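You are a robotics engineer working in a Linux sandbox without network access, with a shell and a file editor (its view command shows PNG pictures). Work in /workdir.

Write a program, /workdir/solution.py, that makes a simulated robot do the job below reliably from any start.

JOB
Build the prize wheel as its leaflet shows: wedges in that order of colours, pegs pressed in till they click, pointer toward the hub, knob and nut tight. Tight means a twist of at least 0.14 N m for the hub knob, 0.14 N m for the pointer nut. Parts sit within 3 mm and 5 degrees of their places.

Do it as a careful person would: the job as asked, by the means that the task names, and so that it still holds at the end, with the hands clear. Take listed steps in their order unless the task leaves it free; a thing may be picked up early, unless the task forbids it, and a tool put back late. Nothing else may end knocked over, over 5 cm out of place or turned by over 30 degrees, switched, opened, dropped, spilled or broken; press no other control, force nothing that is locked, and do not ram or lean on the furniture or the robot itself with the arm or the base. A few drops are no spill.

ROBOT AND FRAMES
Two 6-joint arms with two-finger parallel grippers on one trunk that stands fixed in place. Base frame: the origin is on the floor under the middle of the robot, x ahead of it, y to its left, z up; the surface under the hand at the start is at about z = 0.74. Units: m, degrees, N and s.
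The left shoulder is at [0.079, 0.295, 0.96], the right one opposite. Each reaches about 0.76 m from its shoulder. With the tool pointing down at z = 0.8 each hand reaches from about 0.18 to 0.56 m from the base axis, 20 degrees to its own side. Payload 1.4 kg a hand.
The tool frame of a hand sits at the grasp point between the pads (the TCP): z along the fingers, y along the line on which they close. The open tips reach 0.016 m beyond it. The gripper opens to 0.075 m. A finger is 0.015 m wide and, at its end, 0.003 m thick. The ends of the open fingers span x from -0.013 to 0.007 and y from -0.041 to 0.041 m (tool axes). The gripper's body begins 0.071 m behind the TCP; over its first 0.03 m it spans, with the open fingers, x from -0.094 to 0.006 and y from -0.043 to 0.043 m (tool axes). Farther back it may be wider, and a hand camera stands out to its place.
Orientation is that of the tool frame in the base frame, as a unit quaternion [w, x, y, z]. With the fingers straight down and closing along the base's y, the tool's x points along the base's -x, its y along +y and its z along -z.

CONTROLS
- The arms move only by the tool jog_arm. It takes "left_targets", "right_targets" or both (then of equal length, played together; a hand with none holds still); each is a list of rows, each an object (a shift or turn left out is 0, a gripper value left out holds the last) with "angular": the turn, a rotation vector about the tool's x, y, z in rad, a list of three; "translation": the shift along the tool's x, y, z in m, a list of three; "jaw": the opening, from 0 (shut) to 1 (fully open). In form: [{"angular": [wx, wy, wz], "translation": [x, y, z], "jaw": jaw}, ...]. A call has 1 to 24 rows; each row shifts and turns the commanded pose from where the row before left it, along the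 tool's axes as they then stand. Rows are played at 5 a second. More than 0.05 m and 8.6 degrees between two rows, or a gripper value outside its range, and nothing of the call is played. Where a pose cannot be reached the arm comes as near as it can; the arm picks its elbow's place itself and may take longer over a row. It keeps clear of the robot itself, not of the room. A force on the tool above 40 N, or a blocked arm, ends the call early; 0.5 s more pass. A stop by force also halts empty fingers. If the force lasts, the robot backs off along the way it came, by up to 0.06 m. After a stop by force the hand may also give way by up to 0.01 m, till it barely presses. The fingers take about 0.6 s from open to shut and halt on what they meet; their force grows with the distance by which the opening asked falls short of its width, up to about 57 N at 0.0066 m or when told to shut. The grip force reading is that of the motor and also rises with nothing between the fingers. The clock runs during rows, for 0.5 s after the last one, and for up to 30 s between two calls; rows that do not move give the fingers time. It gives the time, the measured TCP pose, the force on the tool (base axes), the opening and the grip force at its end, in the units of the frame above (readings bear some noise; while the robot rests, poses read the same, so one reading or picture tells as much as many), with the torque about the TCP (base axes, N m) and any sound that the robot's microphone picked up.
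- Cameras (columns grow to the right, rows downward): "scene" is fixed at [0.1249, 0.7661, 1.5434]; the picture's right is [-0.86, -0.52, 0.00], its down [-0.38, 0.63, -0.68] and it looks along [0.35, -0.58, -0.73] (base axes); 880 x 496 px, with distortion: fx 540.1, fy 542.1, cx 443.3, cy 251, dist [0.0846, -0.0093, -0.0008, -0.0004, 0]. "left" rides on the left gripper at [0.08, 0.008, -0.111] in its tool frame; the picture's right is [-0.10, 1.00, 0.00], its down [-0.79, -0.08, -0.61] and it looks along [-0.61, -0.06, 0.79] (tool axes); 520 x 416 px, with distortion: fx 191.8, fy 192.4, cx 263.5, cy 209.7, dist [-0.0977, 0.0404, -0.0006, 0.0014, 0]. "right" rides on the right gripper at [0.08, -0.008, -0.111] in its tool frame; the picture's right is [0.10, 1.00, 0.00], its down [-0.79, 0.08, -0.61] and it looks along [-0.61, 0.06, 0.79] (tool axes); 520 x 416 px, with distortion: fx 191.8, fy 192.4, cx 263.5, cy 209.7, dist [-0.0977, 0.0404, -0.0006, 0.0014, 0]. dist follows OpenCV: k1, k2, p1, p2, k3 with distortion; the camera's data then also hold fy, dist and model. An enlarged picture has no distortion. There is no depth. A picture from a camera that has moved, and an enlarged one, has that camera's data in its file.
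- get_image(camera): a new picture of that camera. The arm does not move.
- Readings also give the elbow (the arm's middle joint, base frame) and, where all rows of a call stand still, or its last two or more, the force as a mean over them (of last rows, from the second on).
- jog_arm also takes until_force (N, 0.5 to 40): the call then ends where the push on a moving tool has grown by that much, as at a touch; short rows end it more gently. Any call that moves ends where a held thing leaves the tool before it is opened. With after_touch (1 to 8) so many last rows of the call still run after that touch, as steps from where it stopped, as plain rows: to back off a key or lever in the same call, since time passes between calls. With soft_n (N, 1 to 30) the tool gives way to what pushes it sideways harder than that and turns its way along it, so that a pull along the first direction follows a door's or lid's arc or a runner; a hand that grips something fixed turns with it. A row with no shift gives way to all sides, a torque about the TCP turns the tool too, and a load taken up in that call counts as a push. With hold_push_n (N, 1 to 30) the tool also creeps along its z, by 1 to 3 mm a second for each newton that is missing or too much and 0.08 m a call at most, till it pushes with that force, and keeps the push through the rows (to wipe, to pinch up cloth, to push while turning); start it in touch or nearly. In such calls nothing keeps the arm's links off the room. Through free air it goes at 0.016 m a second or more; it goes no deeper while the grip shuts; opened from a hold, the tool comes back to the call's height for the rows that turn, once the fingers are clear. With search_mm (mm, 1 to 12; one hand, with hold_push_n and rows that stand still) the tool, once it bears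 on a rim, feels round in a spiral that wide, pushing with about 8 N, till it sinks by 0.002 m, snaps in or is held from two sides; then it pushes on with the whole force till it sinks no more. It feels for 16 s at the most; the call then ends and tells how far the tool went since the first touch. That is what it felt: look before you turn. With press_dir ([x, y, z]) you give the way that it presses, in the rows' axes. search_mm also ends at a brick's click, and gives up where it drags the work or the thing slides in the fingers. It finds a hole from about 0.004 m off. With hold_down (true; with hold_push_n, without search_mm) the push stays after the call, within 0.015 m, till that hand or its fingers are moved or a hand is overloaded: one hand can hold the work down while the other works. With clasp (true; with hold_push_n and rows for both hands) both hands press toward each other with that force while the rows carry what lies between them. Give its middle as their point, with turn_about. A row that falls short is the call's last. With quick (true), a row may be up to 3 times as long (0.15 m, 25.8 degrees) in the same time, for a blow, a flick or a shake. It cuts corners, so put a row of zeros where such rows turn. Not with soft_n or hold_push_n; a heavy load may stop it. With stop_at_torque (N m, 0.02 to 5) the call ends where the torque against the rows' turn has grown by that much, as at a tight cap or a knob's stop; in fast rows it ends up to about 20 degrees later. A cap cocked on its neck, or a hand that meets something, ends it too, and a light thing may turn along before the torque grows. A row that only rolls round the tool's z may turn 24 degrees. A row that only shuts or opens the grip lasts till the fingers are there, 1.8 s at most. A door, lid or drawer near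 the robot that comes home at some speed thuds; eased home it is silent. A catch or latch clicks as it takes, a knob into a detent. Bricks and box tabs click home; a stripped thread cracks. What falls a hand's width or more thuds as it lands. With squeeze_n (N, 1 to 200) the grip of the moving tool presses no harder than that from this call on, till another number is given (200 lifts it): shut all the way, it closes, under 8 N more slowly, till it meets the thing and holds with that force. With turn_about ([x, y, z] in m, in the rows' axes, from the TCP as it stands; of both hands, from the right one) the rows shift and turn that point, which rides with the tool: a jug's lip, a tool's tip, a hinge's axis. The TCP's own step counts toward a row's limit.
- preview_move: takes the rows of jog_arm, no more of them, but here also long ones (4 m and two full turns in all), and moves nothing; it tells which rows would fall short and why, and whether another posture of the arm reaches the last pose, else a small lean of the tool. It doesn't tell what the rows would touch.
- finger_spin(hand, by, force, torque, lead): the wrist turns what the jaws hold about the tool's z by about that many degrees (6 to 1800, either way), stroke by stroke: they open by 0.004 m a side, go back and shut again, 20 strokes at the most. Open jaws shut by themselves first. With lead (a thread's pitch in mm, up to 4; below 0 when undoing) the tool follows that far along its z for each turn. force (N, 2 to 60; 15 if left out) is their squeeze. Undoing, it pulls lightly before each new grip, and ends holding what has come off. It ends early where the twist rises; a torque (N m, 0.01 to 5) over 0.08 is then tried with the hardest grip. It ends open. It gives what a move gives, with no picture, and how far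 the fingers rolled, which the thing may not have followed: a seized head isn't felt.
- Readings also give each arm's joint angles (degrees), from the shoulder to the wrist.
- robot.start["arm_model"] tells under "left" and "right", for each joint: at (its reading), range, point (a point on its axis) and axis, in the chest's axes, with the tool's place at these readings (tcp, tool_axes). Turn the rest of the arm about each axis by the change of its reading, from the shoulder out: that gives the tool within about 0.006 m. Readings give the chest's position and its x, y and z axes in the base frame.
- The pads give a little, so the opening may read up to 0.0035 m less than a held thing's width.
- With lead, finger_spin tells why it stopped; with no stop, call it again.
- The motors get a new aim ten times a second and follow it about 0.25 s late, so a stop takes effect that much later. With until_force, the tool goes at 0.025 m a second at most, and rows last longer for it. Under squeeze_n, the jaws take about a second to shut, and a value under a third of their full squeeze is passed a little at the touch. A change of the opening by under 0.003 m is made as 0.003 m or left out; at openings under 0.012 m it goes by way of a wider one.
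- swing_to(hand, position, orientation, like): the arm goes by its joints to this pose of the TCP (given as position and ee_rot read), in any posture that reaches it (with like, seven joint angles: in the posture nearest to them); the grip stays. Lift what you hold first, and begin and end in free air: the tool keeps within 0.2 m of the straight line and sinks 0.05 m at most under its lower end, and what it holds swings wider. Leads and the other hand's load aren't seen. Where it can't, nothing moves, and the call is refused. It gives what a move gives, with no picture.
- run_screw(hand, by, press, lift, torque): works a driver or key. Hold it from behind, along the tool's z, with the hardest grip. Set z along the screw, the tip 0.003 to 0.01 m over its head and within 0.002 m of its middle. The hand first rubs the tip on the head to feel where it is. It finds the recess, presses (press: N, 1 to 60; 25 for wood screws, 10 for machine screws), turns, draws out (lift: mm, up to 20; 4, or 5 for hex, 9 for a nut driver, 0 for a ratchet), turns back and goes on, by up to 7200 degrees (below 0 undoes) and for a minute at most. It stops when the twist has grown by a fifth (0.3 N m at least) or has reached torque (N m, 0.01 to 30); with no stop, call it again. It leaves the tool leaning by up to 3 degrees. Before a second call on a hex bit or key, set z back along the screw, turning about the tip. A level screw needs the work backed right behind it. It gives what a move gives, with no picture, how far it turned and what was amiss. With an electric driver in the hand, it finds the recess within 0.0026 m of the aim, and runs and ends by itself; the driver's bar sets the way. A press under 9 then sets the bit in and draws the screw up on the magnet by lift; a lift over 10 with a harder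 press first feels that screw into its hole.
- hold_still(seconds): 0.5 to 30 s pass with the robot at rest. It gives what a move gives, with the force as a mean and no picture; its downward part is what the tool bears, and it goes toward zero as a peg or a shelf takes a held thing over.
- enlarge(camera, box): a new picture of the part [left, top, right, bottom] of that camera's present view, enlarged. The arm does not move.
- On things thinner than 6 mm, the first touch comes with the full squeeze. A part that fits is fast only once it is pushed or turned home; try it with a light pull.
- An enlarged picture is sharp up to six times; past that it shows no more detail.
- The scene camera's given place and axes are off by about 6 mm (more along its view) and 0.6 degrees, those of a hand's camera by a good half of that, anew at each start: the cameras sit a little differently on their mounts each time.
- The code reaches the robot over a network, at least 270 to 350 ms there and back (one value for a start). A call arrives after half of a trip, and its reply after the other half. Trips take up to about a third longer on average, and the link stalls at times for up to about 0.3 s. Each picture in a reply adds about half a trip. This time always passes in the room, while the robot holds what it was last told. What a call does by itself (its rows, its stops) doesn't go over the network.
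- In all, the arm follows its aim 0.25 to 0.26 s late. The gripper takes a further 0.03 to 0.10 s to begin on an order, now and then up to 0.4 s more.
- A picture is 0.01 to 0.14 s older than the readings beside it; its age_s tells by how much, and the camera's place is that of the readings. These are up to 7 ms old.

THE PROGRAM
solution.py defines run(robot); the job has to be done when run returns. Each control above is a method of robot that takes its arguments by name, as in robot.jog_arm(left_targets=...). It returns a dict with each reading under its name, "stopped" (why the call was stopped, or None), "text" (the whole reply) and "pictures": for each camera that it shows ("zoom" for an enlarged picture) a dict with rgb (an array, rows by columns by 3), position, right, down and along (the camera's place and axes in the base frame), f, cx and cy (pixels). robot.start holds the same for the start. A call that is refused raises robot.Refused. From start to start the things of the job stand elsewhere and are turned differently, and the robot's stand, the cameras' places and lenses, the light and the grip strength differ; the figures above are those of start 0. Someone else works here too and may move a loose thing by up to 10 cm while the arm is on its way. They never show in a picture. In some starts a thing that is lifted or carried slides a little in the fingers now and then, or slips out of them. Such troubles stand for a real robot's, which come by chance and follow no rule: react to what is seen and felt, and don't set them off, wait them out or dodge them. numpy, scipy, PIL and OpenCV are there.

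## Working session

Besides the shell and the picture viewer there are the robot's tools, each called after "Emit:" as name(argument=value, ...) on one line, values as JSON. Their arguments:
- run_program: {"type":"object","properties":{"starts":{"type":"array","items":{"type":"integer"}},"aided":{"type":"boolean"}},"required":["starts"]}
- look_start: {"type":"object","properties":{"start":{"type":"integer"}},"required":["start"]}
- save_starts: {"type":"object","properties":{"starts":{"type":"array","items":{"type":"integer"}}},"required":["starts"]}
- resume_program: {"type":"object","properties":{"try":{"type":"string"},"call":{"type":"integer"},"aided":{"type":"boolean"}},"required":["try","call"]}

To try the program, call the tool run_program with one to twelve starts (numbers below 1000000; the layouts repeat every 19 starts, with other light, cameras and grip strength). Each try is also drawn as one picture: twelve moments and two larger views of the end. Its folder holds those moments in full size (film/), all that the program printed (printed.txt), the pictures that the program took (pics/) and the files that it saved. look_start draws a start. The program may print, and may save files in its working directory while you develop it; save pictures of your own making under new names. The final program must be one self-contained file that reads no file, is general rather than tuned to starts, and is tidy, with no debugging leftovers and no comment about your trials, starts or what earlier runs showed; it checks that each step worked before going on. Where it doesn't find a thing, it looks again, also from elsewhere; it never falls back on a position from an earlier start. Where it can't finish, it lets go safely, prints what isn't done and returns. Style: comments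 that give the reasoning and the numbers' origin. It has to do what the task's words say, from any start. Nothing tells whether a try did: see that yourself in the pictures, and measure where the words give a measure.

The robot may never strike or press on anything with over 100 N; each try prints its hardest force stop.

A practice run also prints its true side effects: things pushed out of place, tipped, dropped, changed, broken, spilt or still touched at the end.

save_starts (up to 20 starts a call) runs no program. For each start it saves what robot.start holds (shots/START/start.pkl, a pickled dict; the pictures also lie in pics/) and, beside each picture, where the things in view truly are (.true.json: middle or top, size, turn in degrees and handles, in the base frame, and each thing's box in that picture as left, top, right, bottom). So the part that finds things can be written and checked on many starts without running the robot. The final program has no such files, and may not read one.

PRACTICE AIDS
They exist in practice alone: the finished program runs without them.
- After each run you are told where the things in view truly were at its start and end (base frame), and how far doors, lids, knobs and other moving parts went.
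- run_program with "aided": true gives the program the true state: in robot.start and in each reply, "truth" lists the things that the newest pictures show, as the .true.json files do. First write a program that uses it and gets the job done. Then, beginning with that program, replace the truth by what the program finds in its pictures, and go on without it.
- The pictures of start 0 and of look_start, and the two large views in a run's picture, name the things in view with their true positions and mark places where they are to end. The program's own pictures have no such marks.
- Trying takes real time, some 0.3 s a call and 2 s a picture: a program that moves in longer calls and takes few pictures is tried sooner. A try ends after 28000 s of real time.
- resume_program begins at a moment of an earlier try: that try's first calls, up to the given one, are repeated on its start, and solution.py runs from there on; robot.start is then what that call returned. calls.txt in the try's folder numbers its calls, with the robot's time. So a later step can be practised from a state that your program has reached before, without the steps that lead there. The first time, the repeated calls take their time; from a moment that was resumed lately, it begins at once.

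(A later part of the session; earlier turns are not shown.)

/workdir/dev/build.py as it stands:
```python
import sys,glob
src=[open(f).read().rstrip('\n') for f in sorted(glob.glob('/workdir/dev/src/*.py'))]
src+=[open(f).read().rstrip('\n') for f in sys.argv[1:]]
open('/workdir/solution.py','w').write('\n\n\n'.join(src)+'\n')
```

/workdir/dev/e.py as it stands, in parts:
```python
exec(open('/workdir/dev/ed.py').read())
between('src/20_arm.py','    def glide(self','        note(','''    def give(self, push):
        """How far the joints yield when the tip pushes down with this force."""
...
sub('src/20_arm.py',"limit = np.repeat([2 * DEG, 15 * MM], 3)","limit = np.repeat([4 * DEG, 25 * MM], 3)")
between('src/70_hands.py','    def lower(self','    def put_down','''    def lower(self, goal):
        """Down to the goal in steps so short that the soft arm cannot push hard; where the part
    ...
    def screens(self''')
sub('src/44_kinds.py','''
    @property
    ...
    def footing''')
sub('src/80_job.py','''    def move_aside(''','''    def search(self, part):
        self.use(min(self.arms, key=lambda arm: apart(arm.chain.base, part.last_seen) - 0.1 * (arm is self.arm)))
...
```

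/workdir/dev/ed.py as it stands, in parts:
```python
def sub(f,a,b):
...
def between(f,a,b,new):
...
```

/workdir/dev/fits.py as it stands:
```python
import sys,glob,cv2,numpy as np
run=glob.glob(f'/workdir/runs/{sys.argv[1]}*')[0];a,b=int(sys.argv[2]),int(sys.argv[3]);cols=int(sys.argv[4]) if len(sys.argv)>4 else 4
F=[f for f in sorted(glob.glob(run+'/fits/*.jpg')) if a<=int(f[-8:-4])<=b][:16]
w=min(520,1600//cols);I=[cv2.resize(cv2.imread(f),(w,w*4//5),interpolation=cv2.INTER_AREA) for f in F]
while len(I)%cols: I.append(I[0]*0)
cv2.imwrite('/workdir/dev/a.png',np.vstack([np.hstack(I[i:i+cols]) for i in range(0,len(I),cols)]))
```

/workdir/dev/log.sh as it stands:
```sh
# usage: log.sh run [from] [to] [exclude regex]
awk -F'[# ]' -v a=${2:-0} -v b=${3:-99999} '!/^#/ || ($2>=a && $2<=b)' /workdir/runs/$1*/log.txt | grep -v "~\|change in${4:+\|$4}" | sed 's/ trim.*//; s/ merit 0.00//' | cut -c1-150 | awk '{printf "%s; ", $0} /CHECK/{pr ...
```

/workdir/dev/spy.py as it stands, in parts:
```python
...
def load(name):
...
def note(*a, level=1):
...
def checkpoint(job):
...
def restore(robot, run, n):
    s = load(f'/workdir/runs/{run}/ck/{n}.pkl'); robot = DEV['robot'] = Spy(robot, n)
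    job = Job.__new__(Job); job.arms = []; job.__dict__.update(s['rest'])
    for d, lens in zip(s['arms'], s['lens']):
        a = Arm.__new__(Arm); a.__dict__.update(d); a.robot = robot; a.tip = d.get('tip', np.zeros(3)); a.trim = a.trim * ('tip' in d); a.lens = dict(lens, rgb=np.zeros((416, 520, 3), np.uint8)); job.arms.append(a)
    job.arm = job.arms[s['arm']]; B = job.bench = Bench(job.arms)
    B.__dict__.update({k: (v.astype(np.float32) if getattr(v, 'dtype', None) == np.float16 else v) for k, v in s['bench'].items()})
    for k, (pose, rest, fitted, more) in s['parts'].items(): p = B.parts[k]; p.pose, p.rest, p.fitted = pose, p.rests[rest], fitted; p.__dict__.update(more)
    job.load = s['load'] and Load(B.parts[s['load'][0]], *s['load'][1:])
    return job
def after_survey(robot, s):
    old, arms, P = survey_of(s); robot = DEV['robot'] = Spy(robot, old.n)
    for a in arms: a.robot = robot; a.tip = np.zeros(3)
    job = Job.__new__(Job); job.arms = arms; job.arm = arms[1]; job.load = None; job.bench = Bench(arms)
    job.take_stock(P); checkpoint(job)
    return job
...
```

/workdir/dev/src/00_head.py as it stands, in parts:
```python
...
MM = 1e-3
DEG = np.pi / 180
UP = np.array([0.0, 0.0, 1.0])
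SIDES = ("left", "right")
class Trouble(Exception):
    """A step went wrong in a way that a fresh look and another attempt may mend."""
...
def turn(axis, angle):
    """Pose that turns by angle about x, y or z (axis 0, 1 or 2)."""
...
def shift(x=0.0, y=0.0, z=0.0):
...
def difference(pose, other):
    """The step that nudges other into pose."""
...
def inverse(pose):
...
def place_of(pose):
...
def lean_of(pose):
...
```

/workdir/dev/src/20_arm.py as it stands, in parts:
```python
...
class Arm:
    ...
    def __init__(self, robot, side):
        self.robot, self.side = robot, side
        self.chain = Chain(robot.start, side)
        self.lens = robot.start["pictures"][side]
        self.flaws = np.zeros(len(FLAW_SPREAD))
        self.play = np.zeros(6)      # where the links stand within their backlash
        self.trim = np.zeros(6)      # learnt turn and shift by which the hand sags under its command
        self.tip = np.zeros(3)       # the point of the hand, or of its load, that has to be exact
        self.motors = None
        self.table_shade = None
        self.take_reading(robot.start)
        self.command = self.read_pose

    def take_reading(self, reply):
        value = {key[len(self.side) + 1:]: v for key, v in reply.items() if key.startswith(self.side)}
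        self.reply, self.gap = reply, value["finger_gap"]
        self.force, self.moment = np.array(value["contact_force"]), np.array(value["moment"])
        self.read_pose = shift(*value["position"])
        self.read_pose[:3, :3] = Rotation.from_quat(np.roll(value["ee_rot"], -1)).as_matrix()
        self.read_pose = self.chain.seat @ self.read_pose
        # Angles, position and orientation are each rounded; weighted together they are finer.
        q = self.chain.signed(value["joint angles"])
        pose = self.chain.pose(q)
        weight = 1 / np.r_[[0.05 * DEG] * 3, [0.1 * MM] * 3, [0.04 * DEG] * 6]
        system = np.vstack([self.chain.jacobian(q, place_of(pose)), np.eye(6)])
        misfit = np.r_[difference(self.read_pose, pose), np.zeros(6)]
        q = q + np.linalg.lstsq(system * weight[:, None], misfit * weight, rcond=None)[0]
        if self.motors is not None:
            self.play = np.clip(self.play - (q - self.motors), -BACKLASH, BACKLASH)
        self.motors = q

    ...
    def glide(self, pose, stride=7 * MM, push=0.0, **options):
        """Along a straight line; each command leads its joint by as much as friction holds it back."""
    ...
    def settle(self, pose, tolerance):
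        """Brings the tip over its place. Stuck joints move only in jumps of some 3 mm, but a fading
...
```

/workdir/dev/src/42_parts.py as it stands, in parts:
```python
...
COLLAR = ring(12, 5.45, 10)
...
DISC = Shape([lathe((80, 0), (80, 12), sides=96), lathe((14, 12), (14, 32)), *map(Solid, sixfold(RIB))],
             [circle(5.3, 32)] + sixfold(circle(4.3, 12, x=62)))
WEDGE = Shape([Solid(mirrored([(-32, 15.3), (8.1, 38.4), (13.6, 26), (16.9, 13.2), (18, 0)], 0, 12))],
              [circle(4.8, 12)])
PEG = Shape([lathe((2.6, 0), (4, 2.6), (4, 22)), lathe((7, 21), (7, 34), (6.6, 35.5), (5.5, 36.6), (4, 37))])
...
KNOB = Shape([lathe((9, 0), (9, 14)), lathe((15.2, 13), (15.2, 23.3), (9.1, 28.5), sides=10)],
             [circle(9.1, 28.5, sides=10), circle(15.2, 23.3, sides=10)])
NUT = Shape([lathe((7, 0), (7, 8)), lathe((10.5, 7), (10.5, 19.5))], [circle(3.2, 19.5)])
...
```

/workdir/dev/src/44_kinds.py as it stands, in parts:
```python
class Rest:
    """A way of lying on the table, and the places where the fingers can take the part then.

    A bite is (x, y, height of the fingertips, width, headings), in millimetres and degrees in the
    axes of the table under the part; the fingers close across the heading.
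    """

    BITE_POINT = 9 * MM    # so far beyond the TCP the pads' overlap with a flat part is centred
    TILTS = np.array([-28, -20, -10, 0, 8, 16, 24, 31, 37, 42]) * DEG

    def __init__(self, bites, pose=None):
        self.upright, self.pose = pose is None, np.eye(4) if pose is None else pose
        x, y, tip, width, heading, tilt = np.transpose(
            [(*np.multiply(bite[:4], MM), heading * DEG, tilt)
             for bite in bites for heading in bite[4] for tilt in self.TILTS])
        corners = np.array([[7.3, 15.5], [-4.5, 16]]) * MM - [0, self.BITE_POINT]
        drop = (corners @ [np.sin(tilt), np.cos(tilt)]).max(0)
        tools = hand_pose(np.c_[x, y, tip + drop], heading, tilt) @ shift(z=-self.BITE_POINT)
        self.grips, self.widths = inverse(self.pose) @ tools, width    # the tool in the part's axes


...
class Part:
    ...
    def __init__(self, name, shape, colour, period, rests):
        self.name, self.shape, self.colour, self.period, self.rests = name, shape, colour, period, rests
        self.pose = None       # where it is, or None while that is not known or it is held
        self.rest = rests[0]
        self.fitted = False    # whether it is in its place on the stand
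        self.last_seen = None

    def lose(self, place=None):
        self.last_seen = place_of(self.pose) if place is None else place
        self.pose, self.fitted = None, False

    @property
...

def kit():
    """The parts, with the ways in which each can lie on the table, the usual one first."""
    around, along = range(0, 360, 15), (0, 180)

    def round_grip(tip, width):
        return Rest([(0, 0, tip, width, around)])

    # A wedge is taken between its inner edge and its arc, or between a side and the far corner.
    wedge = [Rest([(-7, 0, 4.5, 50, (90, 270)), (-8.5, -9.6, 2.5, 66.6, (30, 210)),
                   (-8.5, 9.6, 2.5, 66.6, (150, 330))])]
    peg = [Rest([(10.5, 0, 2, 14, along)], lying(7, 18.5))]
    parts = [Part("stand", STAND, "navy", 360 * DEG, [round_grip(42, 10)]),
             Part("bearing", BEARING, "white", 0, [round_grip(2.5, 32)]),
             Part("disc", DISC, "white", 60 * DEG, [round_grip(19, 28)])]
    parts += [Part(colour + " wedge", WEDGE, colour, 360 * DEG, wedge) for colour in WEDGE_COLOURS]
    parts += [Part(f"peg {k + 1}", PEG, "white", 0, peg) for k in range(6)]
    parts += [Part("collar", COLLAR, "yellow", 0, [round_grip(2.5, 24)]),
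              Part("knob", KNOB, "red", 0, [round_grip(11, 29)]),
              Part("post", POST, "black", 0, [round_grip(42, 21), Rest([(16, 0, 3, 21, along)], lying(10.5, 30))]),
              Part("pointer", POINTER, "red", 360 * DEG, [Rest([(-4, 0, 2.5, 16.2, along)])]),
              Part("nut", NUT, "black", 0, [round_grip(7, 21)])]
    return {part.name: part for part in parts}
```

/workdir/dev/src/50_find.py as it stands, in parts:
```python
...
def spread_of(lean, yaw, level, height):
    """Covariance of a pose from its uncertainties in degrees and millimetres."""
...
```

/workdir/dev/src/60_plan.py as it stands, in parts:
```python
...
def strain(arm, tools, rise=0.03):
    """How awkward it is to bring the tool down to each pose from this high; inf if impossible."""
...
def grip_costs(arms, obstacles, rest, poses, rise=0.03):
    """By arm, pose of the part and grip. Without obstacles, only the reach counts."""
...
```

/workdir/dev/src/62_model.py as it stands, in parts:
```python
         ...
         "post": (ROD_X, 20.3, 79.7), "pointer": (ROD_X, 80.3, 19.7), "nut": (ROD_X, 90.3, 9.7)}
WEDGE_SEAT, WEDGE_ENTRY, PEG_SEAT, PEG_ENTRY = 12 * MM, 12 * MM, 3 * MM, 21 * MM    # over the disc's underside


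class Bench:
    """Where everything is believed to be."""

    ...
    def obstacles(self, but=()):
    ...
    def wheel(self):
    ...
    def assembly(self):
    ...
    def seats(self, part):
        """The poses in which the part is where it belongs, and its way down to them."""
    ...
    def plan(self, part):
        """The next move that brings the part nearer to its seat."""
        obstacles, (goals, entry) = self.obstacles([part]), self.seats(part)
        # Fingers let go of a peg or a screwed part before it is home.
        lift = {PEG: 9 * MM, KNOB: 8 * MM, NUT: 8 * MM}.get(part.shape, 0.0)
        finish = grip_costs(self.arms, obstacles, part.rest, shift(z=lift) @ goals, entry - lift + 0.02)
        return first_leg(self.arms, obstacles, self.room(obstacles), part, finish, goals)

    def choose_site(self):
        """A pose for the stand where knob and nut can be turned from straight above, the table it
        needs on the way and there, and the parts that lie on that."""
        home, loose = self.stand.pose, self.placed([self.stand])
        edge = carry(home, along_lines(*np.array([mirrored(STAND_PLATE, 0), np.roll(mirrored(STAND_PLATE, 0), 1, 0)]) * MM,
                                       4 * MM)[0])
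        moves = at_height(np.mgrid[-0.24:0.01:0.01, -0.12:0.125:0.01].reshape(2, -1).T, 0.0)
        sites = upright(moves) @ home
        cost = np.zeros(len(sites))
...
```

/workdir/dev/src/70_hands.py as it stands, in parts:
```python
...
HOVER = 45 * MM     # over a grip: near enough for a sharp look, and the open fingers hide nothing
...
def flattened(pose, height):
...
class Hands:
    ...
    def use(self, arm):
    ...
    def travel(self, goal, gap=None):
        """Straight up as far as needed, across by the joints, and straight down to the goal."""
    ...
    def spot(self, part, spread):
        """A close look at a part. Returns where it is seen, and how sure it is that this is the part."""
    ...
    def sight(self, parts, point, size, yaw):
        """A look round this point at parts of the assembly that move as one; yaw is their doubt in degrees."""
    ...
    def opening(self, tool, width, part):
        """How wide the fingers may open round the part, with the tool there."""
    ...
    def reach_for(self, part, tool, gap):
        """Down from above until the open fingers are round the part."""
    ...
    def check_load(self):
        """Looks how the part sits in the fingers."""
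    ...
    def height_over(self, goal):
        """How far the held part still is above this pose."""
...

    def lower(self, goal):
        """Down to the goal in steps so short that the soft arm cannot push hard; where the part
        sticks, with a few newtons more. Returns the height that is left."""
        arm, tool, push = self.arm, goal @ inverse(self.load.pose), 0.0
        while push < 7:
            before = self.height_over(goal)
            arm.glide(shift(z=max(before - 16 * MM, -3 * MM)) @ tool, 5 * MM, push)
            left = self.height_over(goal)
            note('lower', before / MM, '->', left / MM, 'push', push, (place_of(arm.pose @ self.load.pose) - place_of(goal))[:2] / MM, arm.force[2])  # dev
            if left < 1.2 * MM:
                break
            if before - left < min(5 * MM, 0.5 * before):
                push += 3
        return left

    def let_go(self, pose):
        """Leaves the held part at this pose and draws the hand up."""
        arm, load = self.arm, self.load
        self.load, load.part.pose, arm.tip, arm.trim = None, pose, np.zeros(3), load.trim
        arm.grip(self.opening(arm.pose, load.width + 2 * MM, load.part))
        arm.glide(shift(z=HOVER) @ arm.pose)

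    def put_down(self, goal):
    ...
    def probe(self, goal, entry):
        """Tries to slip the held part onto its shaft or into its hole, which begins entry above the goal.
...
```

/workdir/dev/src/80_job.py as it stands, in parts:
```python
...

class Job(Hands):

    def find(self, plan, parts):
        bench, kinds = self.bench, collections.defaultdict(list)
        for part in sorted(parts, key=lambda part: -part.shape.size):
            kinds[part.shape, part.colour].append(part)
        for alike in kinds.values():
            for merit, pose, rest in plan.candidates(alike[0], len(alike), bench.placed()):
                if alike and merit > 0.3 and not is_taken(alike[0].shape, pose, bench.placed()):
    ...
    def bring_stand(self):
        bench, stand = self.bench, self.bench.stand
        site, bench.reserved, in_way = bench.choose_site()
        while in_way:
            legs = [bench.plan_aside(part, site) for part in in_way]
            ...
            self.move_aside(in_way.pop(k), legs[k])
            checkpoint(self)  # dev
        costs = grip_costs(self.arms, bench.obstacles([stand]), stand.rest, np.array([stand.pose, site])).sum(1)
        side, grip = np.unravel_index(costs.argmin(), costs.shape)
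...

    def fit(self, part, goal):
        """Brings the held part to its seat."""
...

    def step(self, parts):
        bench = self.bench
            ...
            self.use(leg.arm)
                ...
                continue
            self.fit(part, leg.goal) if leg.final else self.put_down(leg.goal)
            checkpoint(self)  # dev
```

View /workdir/start0/pics/000_scene.png

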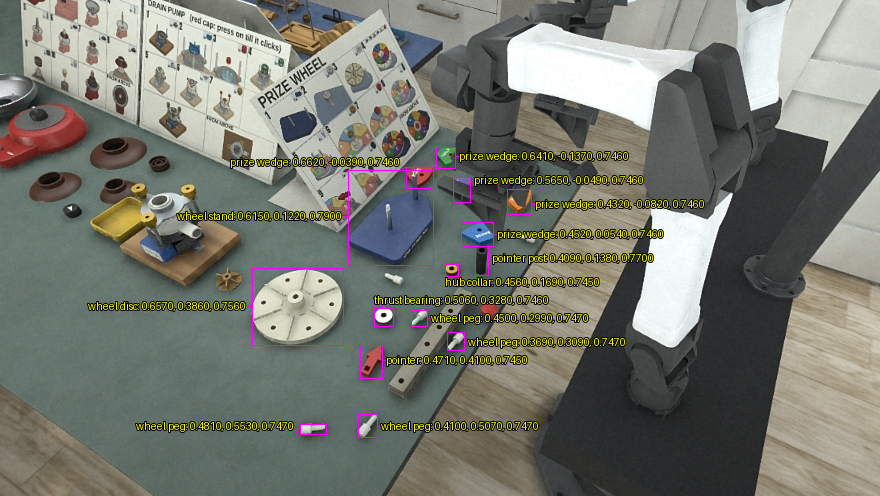

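```bash
cd /workdir; cat dev/ed.py; cat > /tmp/e1.py <<'EOF'
exec(open('/workdir/dev/ed.py').read())
sub('src/20_arm.py', '''        self.table_shade = None
''', '''        self.table_shade = None
        self.heard = ""
''')
sub('src/20_arm.py', '''        self.reply, self.gap = reply, value["finger_gap"]
''', '''        self.reply, self.gap = reply, value["finger_gap"]
        self.heard += reply.get("heard") or ""
        if reply.get("heard") or reply.get("stopped"): note('HEARD/STOP', reply.get("heard"), reply.get("stopped"))  # dev
''')
sub('spy.py', "a.tip = d.get('tip', np.zeros(3));", "a.heard = ''; a.tip = d.get('tip', np.zeros(3));")
sub('spy.py', "for a in arms: a.robot = robot; a.tip = np.zeros(3)", "for a in arms: a.robot = robot; a.tip = np.zeros(3); a.heard = ''")
sub('src/44_kinds.py', '''    TILTS = np.array([-28, -20, -10, 0, 8, 16, 24, 31, 37, 42]) * DEG

    def __init__(self, bites, pose=None):''', '''    TILTS = (-28, -20, -10, 0, 8, 16, 24, 31, 37, 42)

    def __init__(self, bites, pose=None, tilts=TILTS):''')
sub('src/44_kinds.py', '''heading * DEG, tilt)
             for bite in bites for heading in bite[4] for tilt in self.TILTS])''', '''heading * DEG, tilt * DEG)
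             for bite in bites for heading in bite[4] for tilt in tilts])''')
sub('src/44_kinds.py', '''        self.last_seen = None

    def lose(self, place=None):
        self.last_seen = place_of(self.pose) if place is None else place
        self.pose, self.fitted = None, False
''', '''        self.fast = False      # whether a peg has clicked, or a thread is tight
        self.last_seen = None

    def lose(self, place=None):
        self.last_seen = place_of(self.pose) if place is None else place
        self.pose, self.fitted, self.fast = None, False, False

    @property
    def done(self):
        return self.fitted and (self.fast or self.shape not in (PEG, KNOB, NUT))
''')
sub('src/44_kinds.py', '''

def kit():
    """The parts, with the ways in which each can lie on the table, the usual one first."""
    around, along = range(0, 360, 15), (0, 180)

    def round_grip(tip, width):
        return Rest([(0, 0, tip, width, around)])
''', '''AROUND, ALONG = range(0, 360, 15), (0, 180)
# A peg in its hole. At these tilts the soft wrist stands straight over the fingertips.
PEG_HEAD = Rest([(0, 0, 26, 14, AROUND)], tilts=(9, 15))


def kit():
    """The parts, with the ways in which each can lie on the table, the usual one first."""

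    def round_grip(tip, width):
        return Rest([(0, 0, tip, width, AROUND)])
''')
s=open('/workdir/dev/src/44_kinds.py').read().replace(', along)',', ALONG)');open('/workdir/dev/src/44_kinds.py','w').write(s)

sub('src/62_model.py', '''        lift = {PEG: 9 * MM, KNOB: 8 * MM, NUT: 8 * MM}.get(part.shape, 0.0)
        finish = grip_costs(self.arms, obstacles, part.rest, shift(z=lift) @ goals, entry - lift + 0.02)
''', '''        lift = PEG_RELEASE - 3 * MM if part.shape is PEG else 0.0
        finish = grip_costs(self.arms, obstacles, part.rest, shift(z=lift) @ goals, entry - lift + 0.02)
        if part.shape in (KNOB, NUT):
            finish = self.turning_costs(goals[:, None] @ part.rest.grips, finish)
''')
sub('src/62_model.py', '''        # Fingers let go of a peg or a screwed part before it is home.
''', '')
sub('src/62_model.py', '''    def choose_site(self):''', '''    def turning_costs(self, tools, costs):
        """A thread is turned from straight above, with room for the strokes both ways."""
        strokes = [np.max([strain(arm, tools @ turn(2, angle), 0.0) for angle in (-STROKE / 2, STROKE / 2)], axis=0)
                   for arm in self.arms]
        return np.where(lean_of(tools) > 179 * DEG, costs + strokes, np.inf)

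    def choose_site(self):''')
sub('src/62_model.py', '''    # over the disc's underside
''', '''    # over the disc's underside
# A peg drops only until its tip meets the narrow hole in the disc; the fingers let go a little above that.
PEG_PROUD, PEG_RELEASE = 8.5 * MM, 12.5 * MM
STROKE = 60 * DEG
''')
between('src/70_hands.py', '    def lower(self, goal):', '    def let_go(self', '''    def lower(self, goal, most=6):
        """Down to the goal in steps so short that the soft arm cannot push hard; where the part
        sticks, with up to so many newtons more. Returns the height that is left."""
        arm, tool, push = self.arm, goal @ inverse(self.load.pose), 0.0
        left = self.height_over(goal)
        while push <= most and left > 1.2 * MM:
            before = left
            arm.glide(shift(z=max(before - 16 * MM, -0.5 * MM * most)) @ tool, 5 * MM, push)
            left = self.height_over(goal)
            note('lower', before / MM, '->', left / MM, 'push', push, (place_of(arm.pose @ self.load.pose) - place_of(goal))[:2] / MM, arm.force[2])  # dev
            if before - left < min(5 * MM, 0.5 * before):
                push += 3
        return left

''')
EOF
python /tmp/e1.py; sed -n 55,62p dev/src/44_kinds.py; grep -n "def lower" -A22 dev/src/70_hands.py | tail -10
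```

```text
def sub(f,a,b):
    f='/workdir/dev/'+f; s=open(f).read(); assert s.count(a)==1,(f,a,s.count(a)); open(f,'w').write(s.replace(a,b))
def between(f,a,b,new):
    f='/workdir/dev/'+f; s=open(f).read(); i=s.index(a); j=s.index(b,i) if b else len(s); open(f,'w').write(s[:i]+new+s[j:])

# From the leaflet's view from above, anticlockwise, beginning under the pointer.
WEDGE_COLOURS = ("red", "yellow", "blue", "orange", "green", "purple")
AROUND, ALONG = range(0, 360, 15), (0, 180)
# A peg in its hole. At these tilts the soft wrist stands straight over the fingertips.
PEG_HEAD = Rest([(0, 0, 26, 14, AROUND)], tilts=(9, 15))


188-
189-    def let_go(self, pose):
190-        """Leaves the held part at this pose and draws the hand up."""
191-        arm, load = self.arm, self.load
192-        self.load, load.part.pose, arm.tip, arm.trim = None, pose, np.zeros(3), load.trim
193-        arm.grip(self.opening(arm.pose, load.width + 2 * MM, load.part))
194-        arm.glide(shift(z=HOVER) @ arm.pose)
195-
196-    def put_down(self, goal):
197-        part = self.load.part
```

```bash
cd /workdir; cat > dev/src/75_fitting.py <<'EOF'
# ---------------------------------------------------------------------------------------------
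# Fitting the parts
# ---------------------------------------------------------------------------------------------

class Fitter(Hands):

    def sight_wheel(self):
        self.sight(self.bench.wheel(), place_of(self.bench.stand.pose) + 0.045 * UP, np.array([0.08, 0.08, 0.03]), 4)

    def sight_seat(self, part, entry):
        """A last look, from the hand that will do the work, at what the part goes onto."""
        bench = self.bench
        fixed = [other for other in bench.assembly() if other not in bench.wheel()]
        if part.shape in (WEDGE, PEG, COLLAR, KNOB):
            self.sight_wheel()
        elif part.shape is DISC:
            self.sight(fixed, place_of(bench.stand.pose) + 0.045 * UP, np.array([0.08, 0.08, 0.03]), 1)
        else:
            self.sight(fixed, entry, 0.035, 1)

    def lay_wedge(self, goal):
        """The ribs leave no play at the seat, but they flare: down farther out, then in toward the hub."""
        arm, outside, to_tool = self.arm, goal @ shift(3 * MM), inverse(self.load.pose)
        arm.glide(shift(z=16 * MM) @ outside @ to_tool)
        arm.settle(shift(z=16 * MM) @ outside @ to_tool, 1 * MM)
        if self.lower(outside) > 2.5 * MM:
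            return False
        arm.glide(shift(z=-1 * MM) @ goal @ shift(-5 * MM) @ to_tool, 2 * MM)
        note('wedge in', difference(self.arm.pose @ self.load.pose, goal) * 1000)  # dev
        return True

    def slip_on(self, goal, entry):
        shape = self.load.part.shape
        if self.probe(goal, entry) < 4 * MM:
            return False
        if shape is PEG:
            return self.lower(shift(z=PEG_RELEASE) @ goal, 0) < 4 * MM
        return self.lower(goal) < 2.5 * MM or shape in (KNOB, NUT)

    def fit(self, part, goal):
        """Brings the held part to its seat."""
        bench, entry = self.bench, self.bench.seats(part)[1]
        anchor = bench.disc if part.shape in (WEDGE, PEG) else bench.stand
        seat = inverse(anchor.pose) @ goal
        for _ in range(4):
            self.travel(shift(z=entry + 0.025) @ anchor.pose @ seat @ inverse(self.load.pose))
            self.check_load()
            self.sight_seat(part, place_of(anchor.pose @ seat) + entry * UP)
            goal = anchor.pose @ seat
            if self.lay_wedge(goal) if part.shape is WEDGE else self.slip_on(goal, entry):
                break
            self.arm.glide(shift(z=entry + 0.025) @ goal @ inverse(self.load.pose))
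        else:
            raise Trouble(f"the {part.name} does not go in")
        part.fitted = True
        if part.shape in (KNOB, NUT):
            return
        self.let_go(shift(z=PEG_PROUD * (part.shape is PEG)) @ goal)
        self.spot(part, spread_of(2, 4, 1, 3))

    def press(self, peg):
        """Takes a peg that stands in its hole by the head, and pushes it down until it clicks."""
        bench, disc = self.bench, self.bench.disc
        seat = flattened(inverse(disc.pose) @ peg.pose, PEG_SEAT)
        costs = grip_costs(self.arms, bench.obstacles([peg]), PEG_HEAD, (disc.pose @ seat)[None])[:, 0]
        side, grip = np.unravel_index(costs.argmin(), costs.shape)
        note('PRESS', peg.name, SIDES[side], costs.min())  # dev
        if np.isinf(costs.min()):
            raise Trouble(f"no hand can press the {peg.name}")
        self.use(self.arms[side])
        arm, hold = self.arm, PEG_HEAD.grips[grip]
        gap = self.opening(disc.pose @ seat @ hold, PEG_HEAD.widths[grip], peg)
        self.travel(shift(z=HOVER) @ peg.pose @ hold, gap)
        self.sight_wheel()
        self.spot(peg, spread_of(2, 1, 1, 2))
        self.reach_for(peg, peg.pose @ hold, gap)
        arm.grip(0.0)
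        note('gap', arm.gap / MM)  # dev
        arm.heard, arm.tip = "", place_of(inverse(hold) @ shift(z=0.03))
        home = disc.pose @ seat @ hold
        for push in (6, 14, 21, 26, 30, 33, 36):
            arm.glide(home, 3 * MM, push)
            note('push', push, difference(arm.pose, home)[:3] / DEG, difference(arm.pose, home)[3:] / MM, arm.force)  # dev
            if "snap" in arm.heard:
                break
        arm.glide(home, 3 * MM)
        peg.pose, peg.fast, arm.tip = disc.pose @ seat, "snap" in arm.heard, np.zeros(3)
        arm.grip(gap)
        arm.glide(shift(z=HOVER) @ arm.pose)
        self.sight_wheel()
        self.spot(peg, spread_of(2, 1, 1, 3))
EOF
cat > /tmp/e2.py <<'EOF'
exec(open('/workdir/dev/ed.py').read())
between('src/80_job.py','    def fit(self, part, goal):','    def step(self','')
sub('src/80_job.py','class Job(Hands):','class Job(Fitter):')
sub('src/80_job.py','''            checkpoint(self)  # dev
''' + '' if False else '''            self.fit(part, leg.goal) if leg.final else self.put_down(leg.goal)
''','''            self.fit(part, leg.goal) if leg.final else self.put_down(leg.goal)
            if part.fitted and part.shape is PEG:
                self.press(part)
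''')
EOF
python /tmp/e2.py
cat > dev/x5.py <<'EOF'
def main(robot):
    job = restore(robot, '023_start1', 332); P = job.bench.parts; B = job.bench
    for p in P.values(): p.fast = False
    job.step([P[f'peg {k}'] for k in range(1, 7)])
EOF
python dev/build.py dev/spy.py dev/x5.py
```

```text
(no output)
```

Emit:
resume_program(try="023_start1", call=332)

```text
start 1: the program ran to its end; ended at 1057 s after 151 calls; force stops 0; side effects: pw peg4 is still touched; picture: runs/026_start1/film.png
truly, at the start (base frame, m): wheel stand middle [0.54, -0.081, 0.79], turned -90.0 degrees; thrust bearing middle [0.303, 0.042, 0.746], turned 5.0 degrees; wheel disc middle [0.596, 0.203, 0.756], turned 154.0 degrees; prize wedge middle [0.563, -0.271, 0.746], turned 106.0 degrees; prize wedge middle [0.349, -0.373, 0.746], turned 12.0 degrees; prize wedge middle [0.439, -0.36, 0.746], turned 18.0 degrees; prize wedge middle [0.34, -0.266, 0.746], turned -167.0 degrees; prize wedge middle [0.536, -0.399, 0.746], turned -113.0 degrees; prize wedge middle [0.429, -0.255, 0.746], turned -175.0 degrees; hub collar middle [0.355, -0.189, 0.745], turned 147.0 degrees; pointer post middle [0.388, -0.066, 0.77], turned 37.0 degrees; pointer middle [0.429, 0.139, 0.745], turned -164.0 degrees; wheel peg middle [0.327, -0.04, 0.747], turned 144.0 degrees; wheel peg middle [0.557, 0.063, 0.747], turned 164.0 degrees; wheel peg middle [0.414, 0.249, 0.747], turned 85.0 degrees; wheel peg middle [0.4, -0.167, 0.747], turned 159.0 degrees
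truly, at the end (base frame, m): wheel stand middle [0.493, -0.119, 0.79], turned -86.0 degrees; wheel disc middle [0.491, -0.093, 0.789], turned 123.0 degrees; prize wedge middle [0.461, -0.047, 0.791], turned 123.0 degrees; prize wedge middle [0.437, -0.096, 0.791], turned -177.0 degrees; prize wedge middle [0.467, -0.142, 0.791], turned -117.0 degrees; prize wedge middle [0.521, -0.139, 0.791], turned -57.0 degrees; prize wedge middle [0.546, -0.09, 0.791], turned 3.0 degrees; prize wedge middle [0.516, -0.046, 0.794], turned 62.0 degrees; hub collar middle [0.355, -0.189, 0.745], turned 147.0 degrees; pointer post middle [0.388, -0.066, 0.77], turned 37.0 degrees; pointer middle [0.429, 0.139, 0.745], turned -164.0 degrees; wheel peg middle [0.327, -0.04, 0.747], turned 144.0 degrees; wheel peg middle [0.457, -0.041, 0.795], turned 63.0 degrees; wheel peg middle [0.414, 0.249, 0.747], turned 85.0 degrees; wheel peg middle [0.463, -0.148, 0.796], turned 97.0 degrees; wheel peg middle [0.519, -0.035, 0.837], turned 89.0 degrees
failed
```

```bash
cd /workdir; bash dev/log.sh 026 0 9999 settle; python dev/fits.py 026 410 483 4
```

```text
#332 PLAN peg 1 right cost 2.26 final True tilt 27.87; spot peg 1 q 0.01 [0.0 0.0 -11.5] [-4.9 -2.3 -0.0]; SEARCH peg 1 [564.2 -343.5 8.0]; PLAN peg 3 left cost 2.36 final True tilt 41.89; spot peg 3 q 0.91 merit 0.89 [-0.1 -0.2 -0.1] [-0.1 0.1 0.2]; reach peg 3 [1.0 -0.1 4.2]; gap 12.50 of 14.00; held peg 3 q 0.94 [0.5 -0.5 -0.1] [-0.9 0.2 -0.5]; sight disc q 0.54 [-0.1 0.0 1.6] [-0.0 -1.0 0.1]; probe sunk 4.47 [-1.3 0.6] [-6.3 2.3 2.5]; lower 4.03 -> 3.38 push 0.00 [-1.4 0.5] 0.40; spot peg 3 q 0.92 merit 0.78 [0.7 -1.1 1.3] [-1.1 0.8 8.0]; PRESS peg 3 right 0.04; sight disc q 0.56 [0.1 0.1 1.2] [1.0 1.5 0.3]; spot peg 3 q 0.88 merit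 0.71 [-1.3 0.4 0.0] [-0.6 -0.3 7.4]; reach peg 3 [1.0 -2.3 1.2]; gap 12.50; push 6 [0.7 0.6 -0.0] [-0.2 -0.0 -0.8] [2.8 2.9 9.5]; push 14 [0.6 0.7 -0.0] [-0.8 -0.4 -4.2] [-0.1 0.4 15.4]; HEARD/STOP snap None; push 21 [0.5 0.9 -0.0] [-1.2 -0.8 -10.7] [0.5 0.9 19.2]; sight disc q 0.59 [0.1 -0.0 0.3] [-1.2 0.3 0.2]; spot peg 3 q 0.98 merit 0.75 [-0.1 -0.6 0.0] [-0.3 -0.3 2.0]; CHECKPOINT; 
#387 PLAN peg 1 right cost 2.42 final True tilt 27.92; spot peg 1 q 0.91 merit 0.90 [-0.3 0.0 0.5] [-0.2 -0.4 1.1]; reach peg 1 [-1.1 0.2 -0.4]; gap 12.80 of 14.00; held peg 1 q 0.78 [1.2 0.5 -0.4] [0.4 -0.7 -1.7]; sight disc q 0.64 [0.0 0.0 0.0] [-0.4 -0.7 -2.3]; probe sunk 6.06 [-1.0 -0.6] [-0.3 -0.5 2.7]; lower 2.44 -> 1.96 push 0.00 [1.3 0.1] 2.50; spot peg 1 q 0.83 merit 0.68 [-1.1 -0.1 0.5] [0.9 -1.0 7.7]; PRESS peg 1 right 0.04; sight disc q 0.59 [-0.1 -0.0 1.8] [0.9 1.3 1.8]; spot peg 1 q 0.79 merit 0.73 [-1.4 1.3 0.0] [-0.7 -0.5 7.4]; reach peg 1 [0.5 0.2 1.3]; gap 12.50; push 6 [-0.2 0.4 -0.0] [0.0 0.3 -1.5] [-0.4 -0.7 6.5]; push 14 [-0.2 0.4 -0.0] [-0.4 0.1 -5.0] [-0.7 -0.6 12.6]; HEARD/STOP snap None; push 21 [-0.2 0.5 -0.0] [-0.8 0.2 -10.4] [1.9 0.1 17.4]; sight disc q 0.61 [-0.0 0.0 -0.5] [-0.4 -0.2 0.1]; spot peg 1 q 0.85 merit 0.71 [0.8 0.3 -0.0] [-0.7 -0.6 2.4]; CHECKPOINT; 
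#428 PLAN peg 4 left cost 5.08 final True tilt 41.85; spot peg 4 q 0.89 merit 0.80 [0.2 -0.1 -0.1] [-0.4 -1.6 0.2]; reach peg 4 [-1.1 -0.1 -0.2]; gap 12.60 of 14.00; held peg 4 q 0.88 [0.2 -0.4 -0.2] [-0.5 0.2 -0.3]; sight disc q 0.61 [0.1 -0.2 -0.2] [-0.1 -2.6 -0.2]; probe sunk -1.66 [1.5 -1.0] [-2.6 0.9 1.7]; probe sunk -1.34 [1.1 -1.3] [-3.8 1.2 3.8]; probe sunk -0.52 [0.9 -2.1] [-9.7 3.3 4.8]; held peg 4 q 0.82 [0.3 0.5 0.3] [-0.1 0.1 0.0]; sight disc q 0.64 [-0.1 -0.0 -0.8] [-1.3 -1.2 0.0]; probe sunk -1.38 [1.3 -0.5] [-5.2 1.7 2.0]; probe sunk -1.05 [1.6 -0.8] [-6.0 1.3 2.6]; probe sunk -1.18 [1.0 -1.5] [-0.2 0.3 3.2]; held peg 4 q 0.95 [-0.2 -0.1 -0.1] [-0.1 -0.1 -0.1]; sight disc q 0.65 [0.0 0.0 -0.3] [0.3 0.2 -0.3]; probe sunk -2.07 [1.6 -1.2] [0.6 -0.4 2.0]; probe sunk -1.67 [1.5 -1.3] [-2.7 1.3 2.7]; probe sunk -1.30 [1.0 -1.9] [-2.5 0.8 3.4]; held peg 4 q 0.95 [0.1 -0.2 -0.1] [0.1 -0.0 -0.2]; sight disc q 0.64 [-0.0 -0.0 -0.4] [0.1 -0.0 0.3]; probe sunk -1.14 [0.6 -0.1] [-2.9 0.9 2.5]; probe sunk -0.64 [0.3 -0.6] [-5.0 0.7 2.8]; probe sunk -0.65 [0.6 -1.0] [-4.6 1.1 4.8]; Traceback (most recent call last):;   File "solution.py", line 1940, in run;     try: main(robot);   File "solution.py", line 1948, in main;     job.step([P[f'peg {k}'] for k in range(1, 7)]);   File "solution.py", line 1858, in step;     self.fit(part, leg.goal) if leg.final else self.put_down(leg.goal);   File "solution.py", line 1738, in fit;     raise Trouble(f"the {part.name} does not go in"); <run_path>.Trouble: the peg 4 does not go in; ; END; 
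```

View /workdir/dev/a.png

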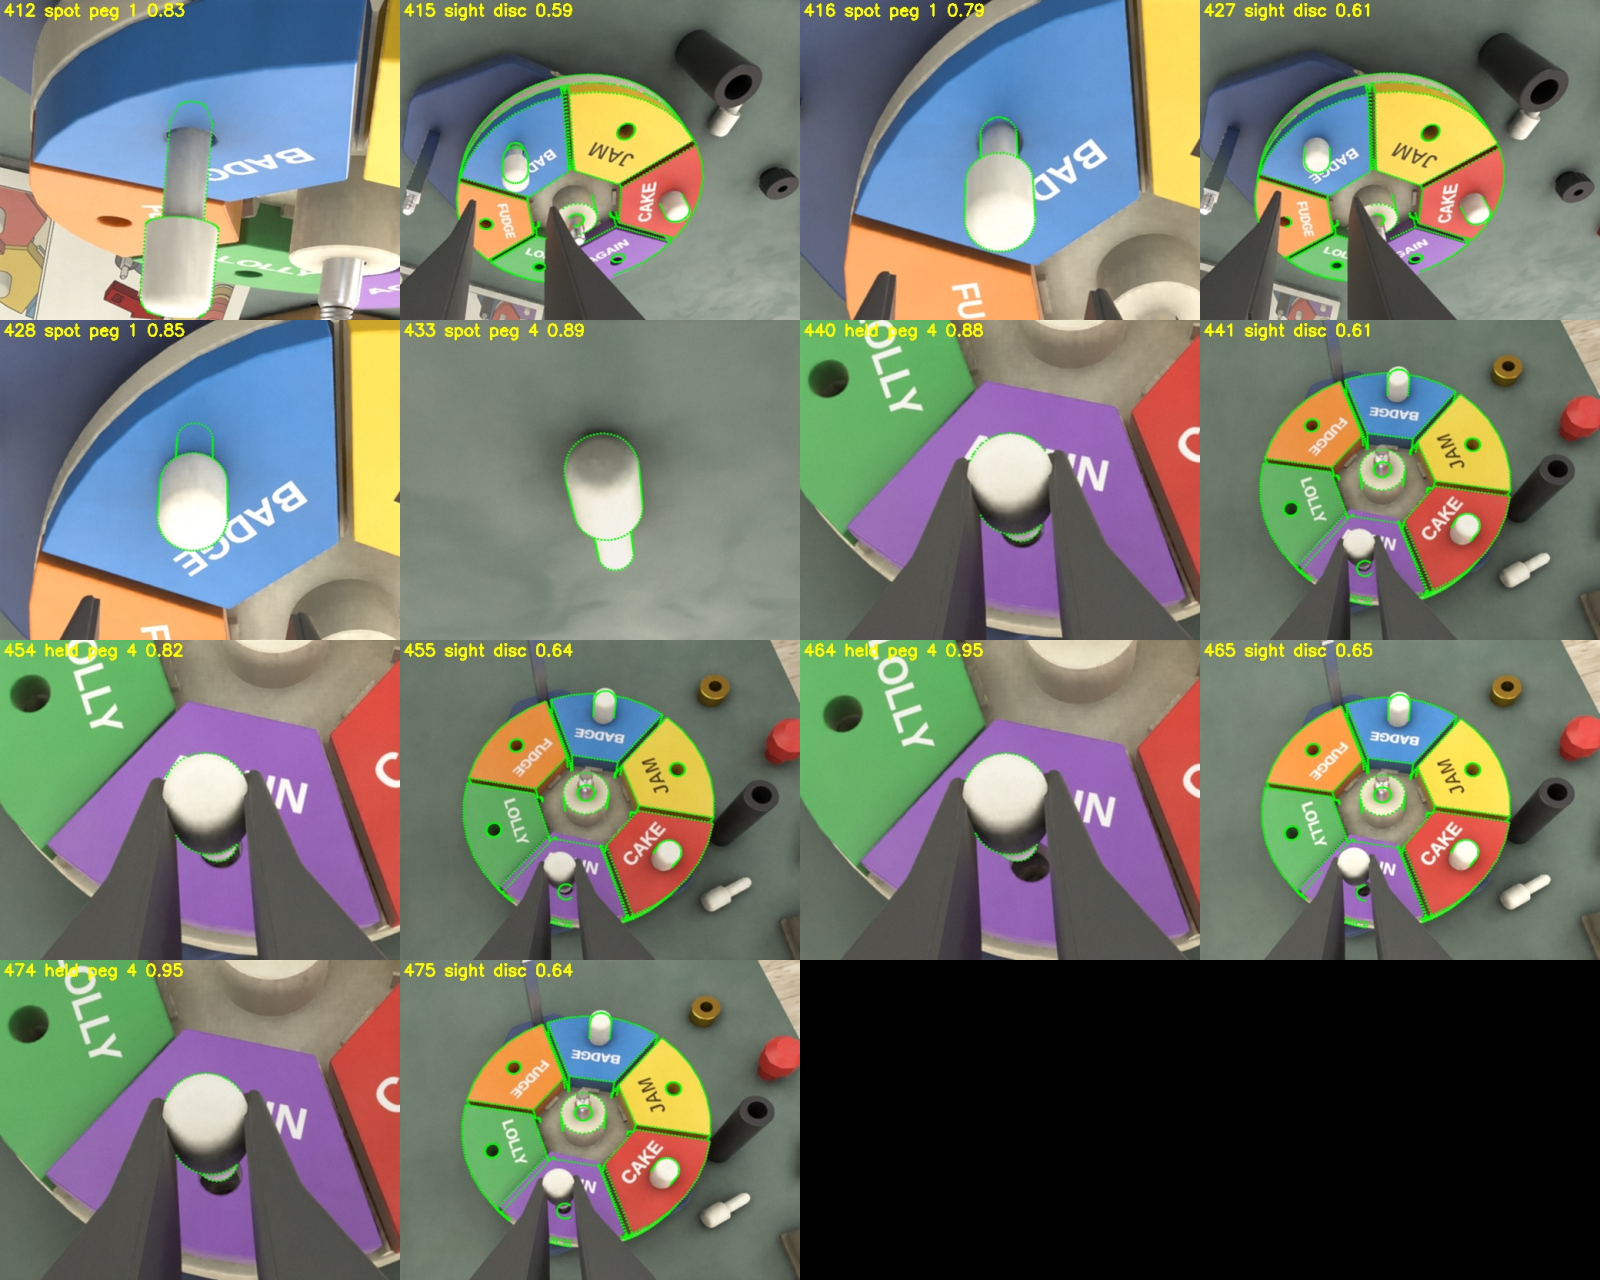

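```bash
cd /workdir; python dev/fits.py 026 350 387 4; grep -v "~" runs/026_start1/log.txt | sed -n 14,26p | cut -c1-120
```

```text
#362 settle [-1.4 0.8 -3.6] trim [-0.5 -0.0 0.0] [0.5 -1.7 1.1]
#363 settle [0.3 -0.0 -0.8] trim [-0.6 -0.2 0.0] [0.3 -1.6 1.7]
#364 probe sunk 4.47 [-1.3 0.6] [-6.3 2.3 2.5]
#365 lower 4.03 -> 3.38 push 0.00 [-1.4 0.5] 0.40
#368 spot peg 3 q 0.92 merit 0.78 [0.7 -1.1 1.3] [-1.1 0.8 8.0]
#368 PRESS peg 3 right 0.04
#373 sight disc q 0.56 merit 0.00 [0.1 0.1 1.2] [1.0 1.5 0.3]
#374 spot peg 3 q 0.88 merit 0.71 [-1.3 0.4 0.0] [-0.6 -0.3 7.4]
#376 settle [0.6 -0.9 -1.1] trim [-0.0 -0.5 0.2] [0.3 -2.1 6.1]
#377 reach peg 3 [1.0 -2.3 1.2]
#378 settle [0.4 -0.1 2.1] trim [-0.0 -0.5 0.2] [0.1 -2.1 4.4]
#379 gap 12.50
#380 push 6 [0.7 0.6 -0.0] [-0.2 -0.0 -0.8] [2.8 2.9 9.5]
```

View /workdir/dev/a.png

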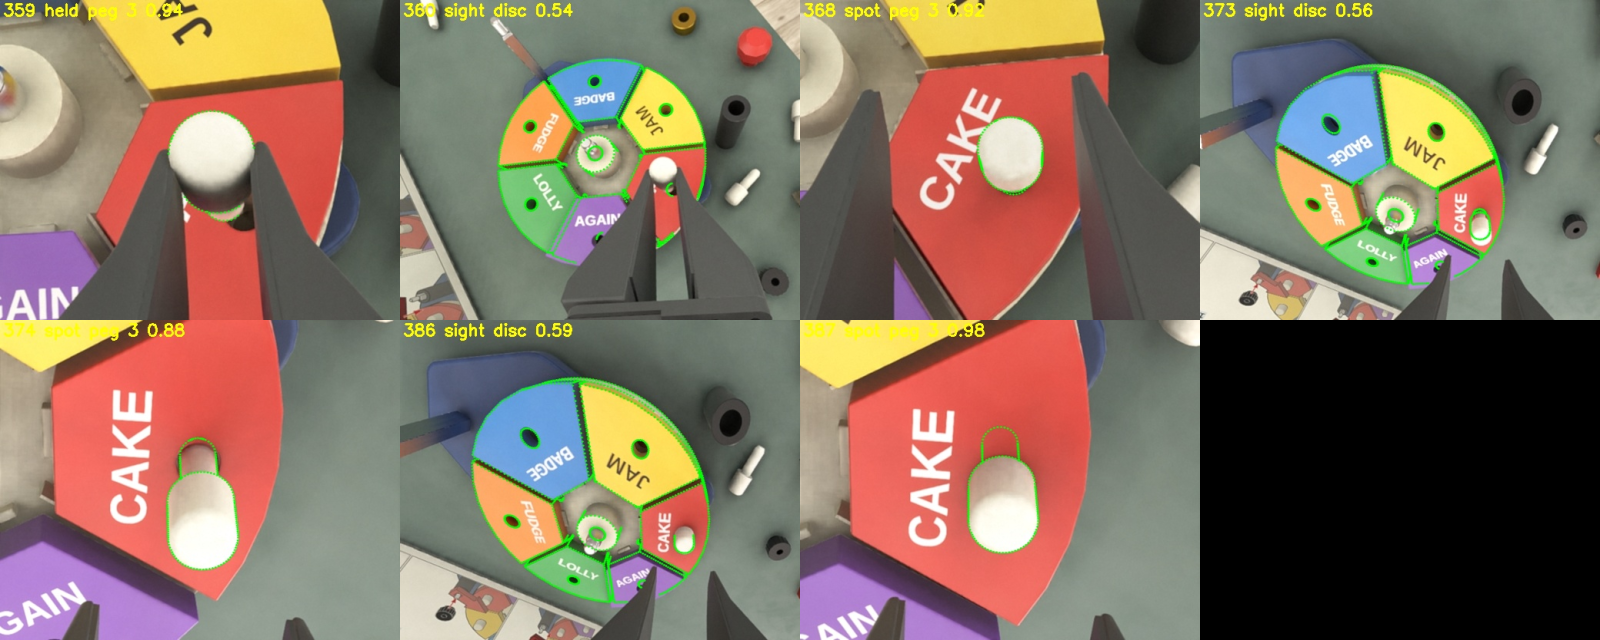

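```bash
cd /workdir; bash dev/log.sh 023 199 332 "settle\|reach\|gap\|lower" | cut -c1-700; python dev/fits.py 023 280 332 4
```

```text
#199 spot disc q 0.70 merit 0.68 [-0.0 0.0 -0.5] [-1.1 0.3 1.3]; CHECKPOINT; 
#199 PLAN red wedge right cost 0.77 final True tilt 8.19; spot red wedge q 0.86 merit 0.84 [0.0 -0.1 -0.2] [1.4 -0.5 0.4]; held red wedge q 0.75 [-0.0 0.2 0.1] [3.0 0.6 0.2]; sight disc q 0.68 [0.2 0.0 -0.6] [-0.5 1.3 -0.2]; wedge in [10.0 2.6 -1.5 0.7 -0.5 -0.1]; spot red wedge q 0.85 merit 0.82 [-0.2 0.3 0.3] [0.1 -0.1 0.5]; CHECKPOINT; 
#223 PLAN yellow wedge right cost 1.00 final True tilt 0.60; spot yellow wedge q 0.91 merit 0.90 [-0.0 0.1 0.1] [-0.1 -0.3 -0.3]; held yellow wedge q 0.80 [0.1 -0.2 -0.2] [1.1 -1.1 -0.7]; sight disc q 0.69 [0.1 -0.0 0.3] [0.2 0.9 0.1]; wedge in [-4.1 6.5 0.0 1.5 0.4 0.9]; spot yellow wedge q 0.92 merit 0.91 [-0.2 0.1 0.2] [-0.3 -0.5 0.4]; CHECKPOINT; 
#243 PLAN orange wedge right cost 1.06 final True tilt 7.96; spot orange wedge q 0.84 merit 0.81 [-0.3 0.2 0.1] [-0.1 0.1 -0.6]; held orange wedge q 0.71 [-0.2 0.2 -0.6] [-0.1 -1.8 -1.0]; sight disc q 0.71 [-0.0 0.1 0.2] [-0.1 -0.3 0.1]; wedge in [-2.1 -5.2 -1.0 0.2 0.3 0.2]; spot orange wedge q 0.84 merit 0.81 [-0.3 -0.2 -0.2] [-0.1 -0.5 0.3]; CHECKPOINT; 
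#265 PLAN green wedge right cost 1.51 final True tilt 23.96; spot green wedge q 0.79 merit 0.77 [-0.3 -0.2 0.2] [0.7 -0.2 0.1]; held green wedge q 0.73 [-0.1 -0.2 0.3] [1.4 0.1 -0.1]; sight disc q 0.72 [-0.0 0.1 -0.6] [0.2 0.3 0.3]; wedge in [22.3 -12.4 0.3 1.1 -0.4 0.1]; spot green wedge q 0.86 merit 0.80 [0.2 -0.5 -0.8] [0.2 -1.7 0.3]; CHECKPOINT; 
#286 PLAN purple wedge right cost 2.17 final True tilt 15.87; spot purple wedge q 0.83 merit 0.81 [0.3 0.4 -0.3] [0.3 0.5 -0.0]; held purple wedge q 0.66 [0.2 -0.3 -0.2] [-0.1 -1.2 -0.4]; sight disc q 0.65 [-0.1 -0.1 -2.0] [-0.8 -0.5 -0.3]; wedge in [23.6 -4.4 -2.5 -0.0 -0.7 0.3]; spot purple wedge q 0.87 merit 0.82 [-0.4 -0.1 -0.4] [-0.0 -0.3 0.5]; CHECKPOINT; 
#310 PLAN blue wedge right cost 3.41 final True tilt 7.93; spot blue wedge q 0.90 merit 0.86 [-0.0 0.1 0.1] [-0.1 0.7 0.2]; held blue wedge q 0.76 [0.7 0.3 -0.1] [-0.5 -1.4 -0.4]; sight disc q 0.70 [-0.0 0.0 -0.3] [0.0 0.2 -0.4]; wedge in [-2.4 8.3 -2.3 0.3 -0.4 0.1]; spot blue wedge q 0.84 merit 0.77 [-0.0 -0.1 0.2] [0.8 -0.5 0.3]; CHECKPOINT; 
#332 PLAN peg 2 left cost 5.19 final False tilt 0.05;   File "solution.py", line 1822, in run;     try: main(robot);   File "solution.py", line 1829, in main;     job.step([P['disc']]); job.step([P[c + ' wedge'] for c in WEDGE_COLOURS]); job.step([P['peg 2']]);   File "solution.py", line 1741, in step;     self.take(part, leg.grip);   File "solution.py", line 1523, in take;     raise Trouble(f"the {part.name} is not where it was"); <run_path>.Trouble: the peg 2 is not where it was; ; 
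```

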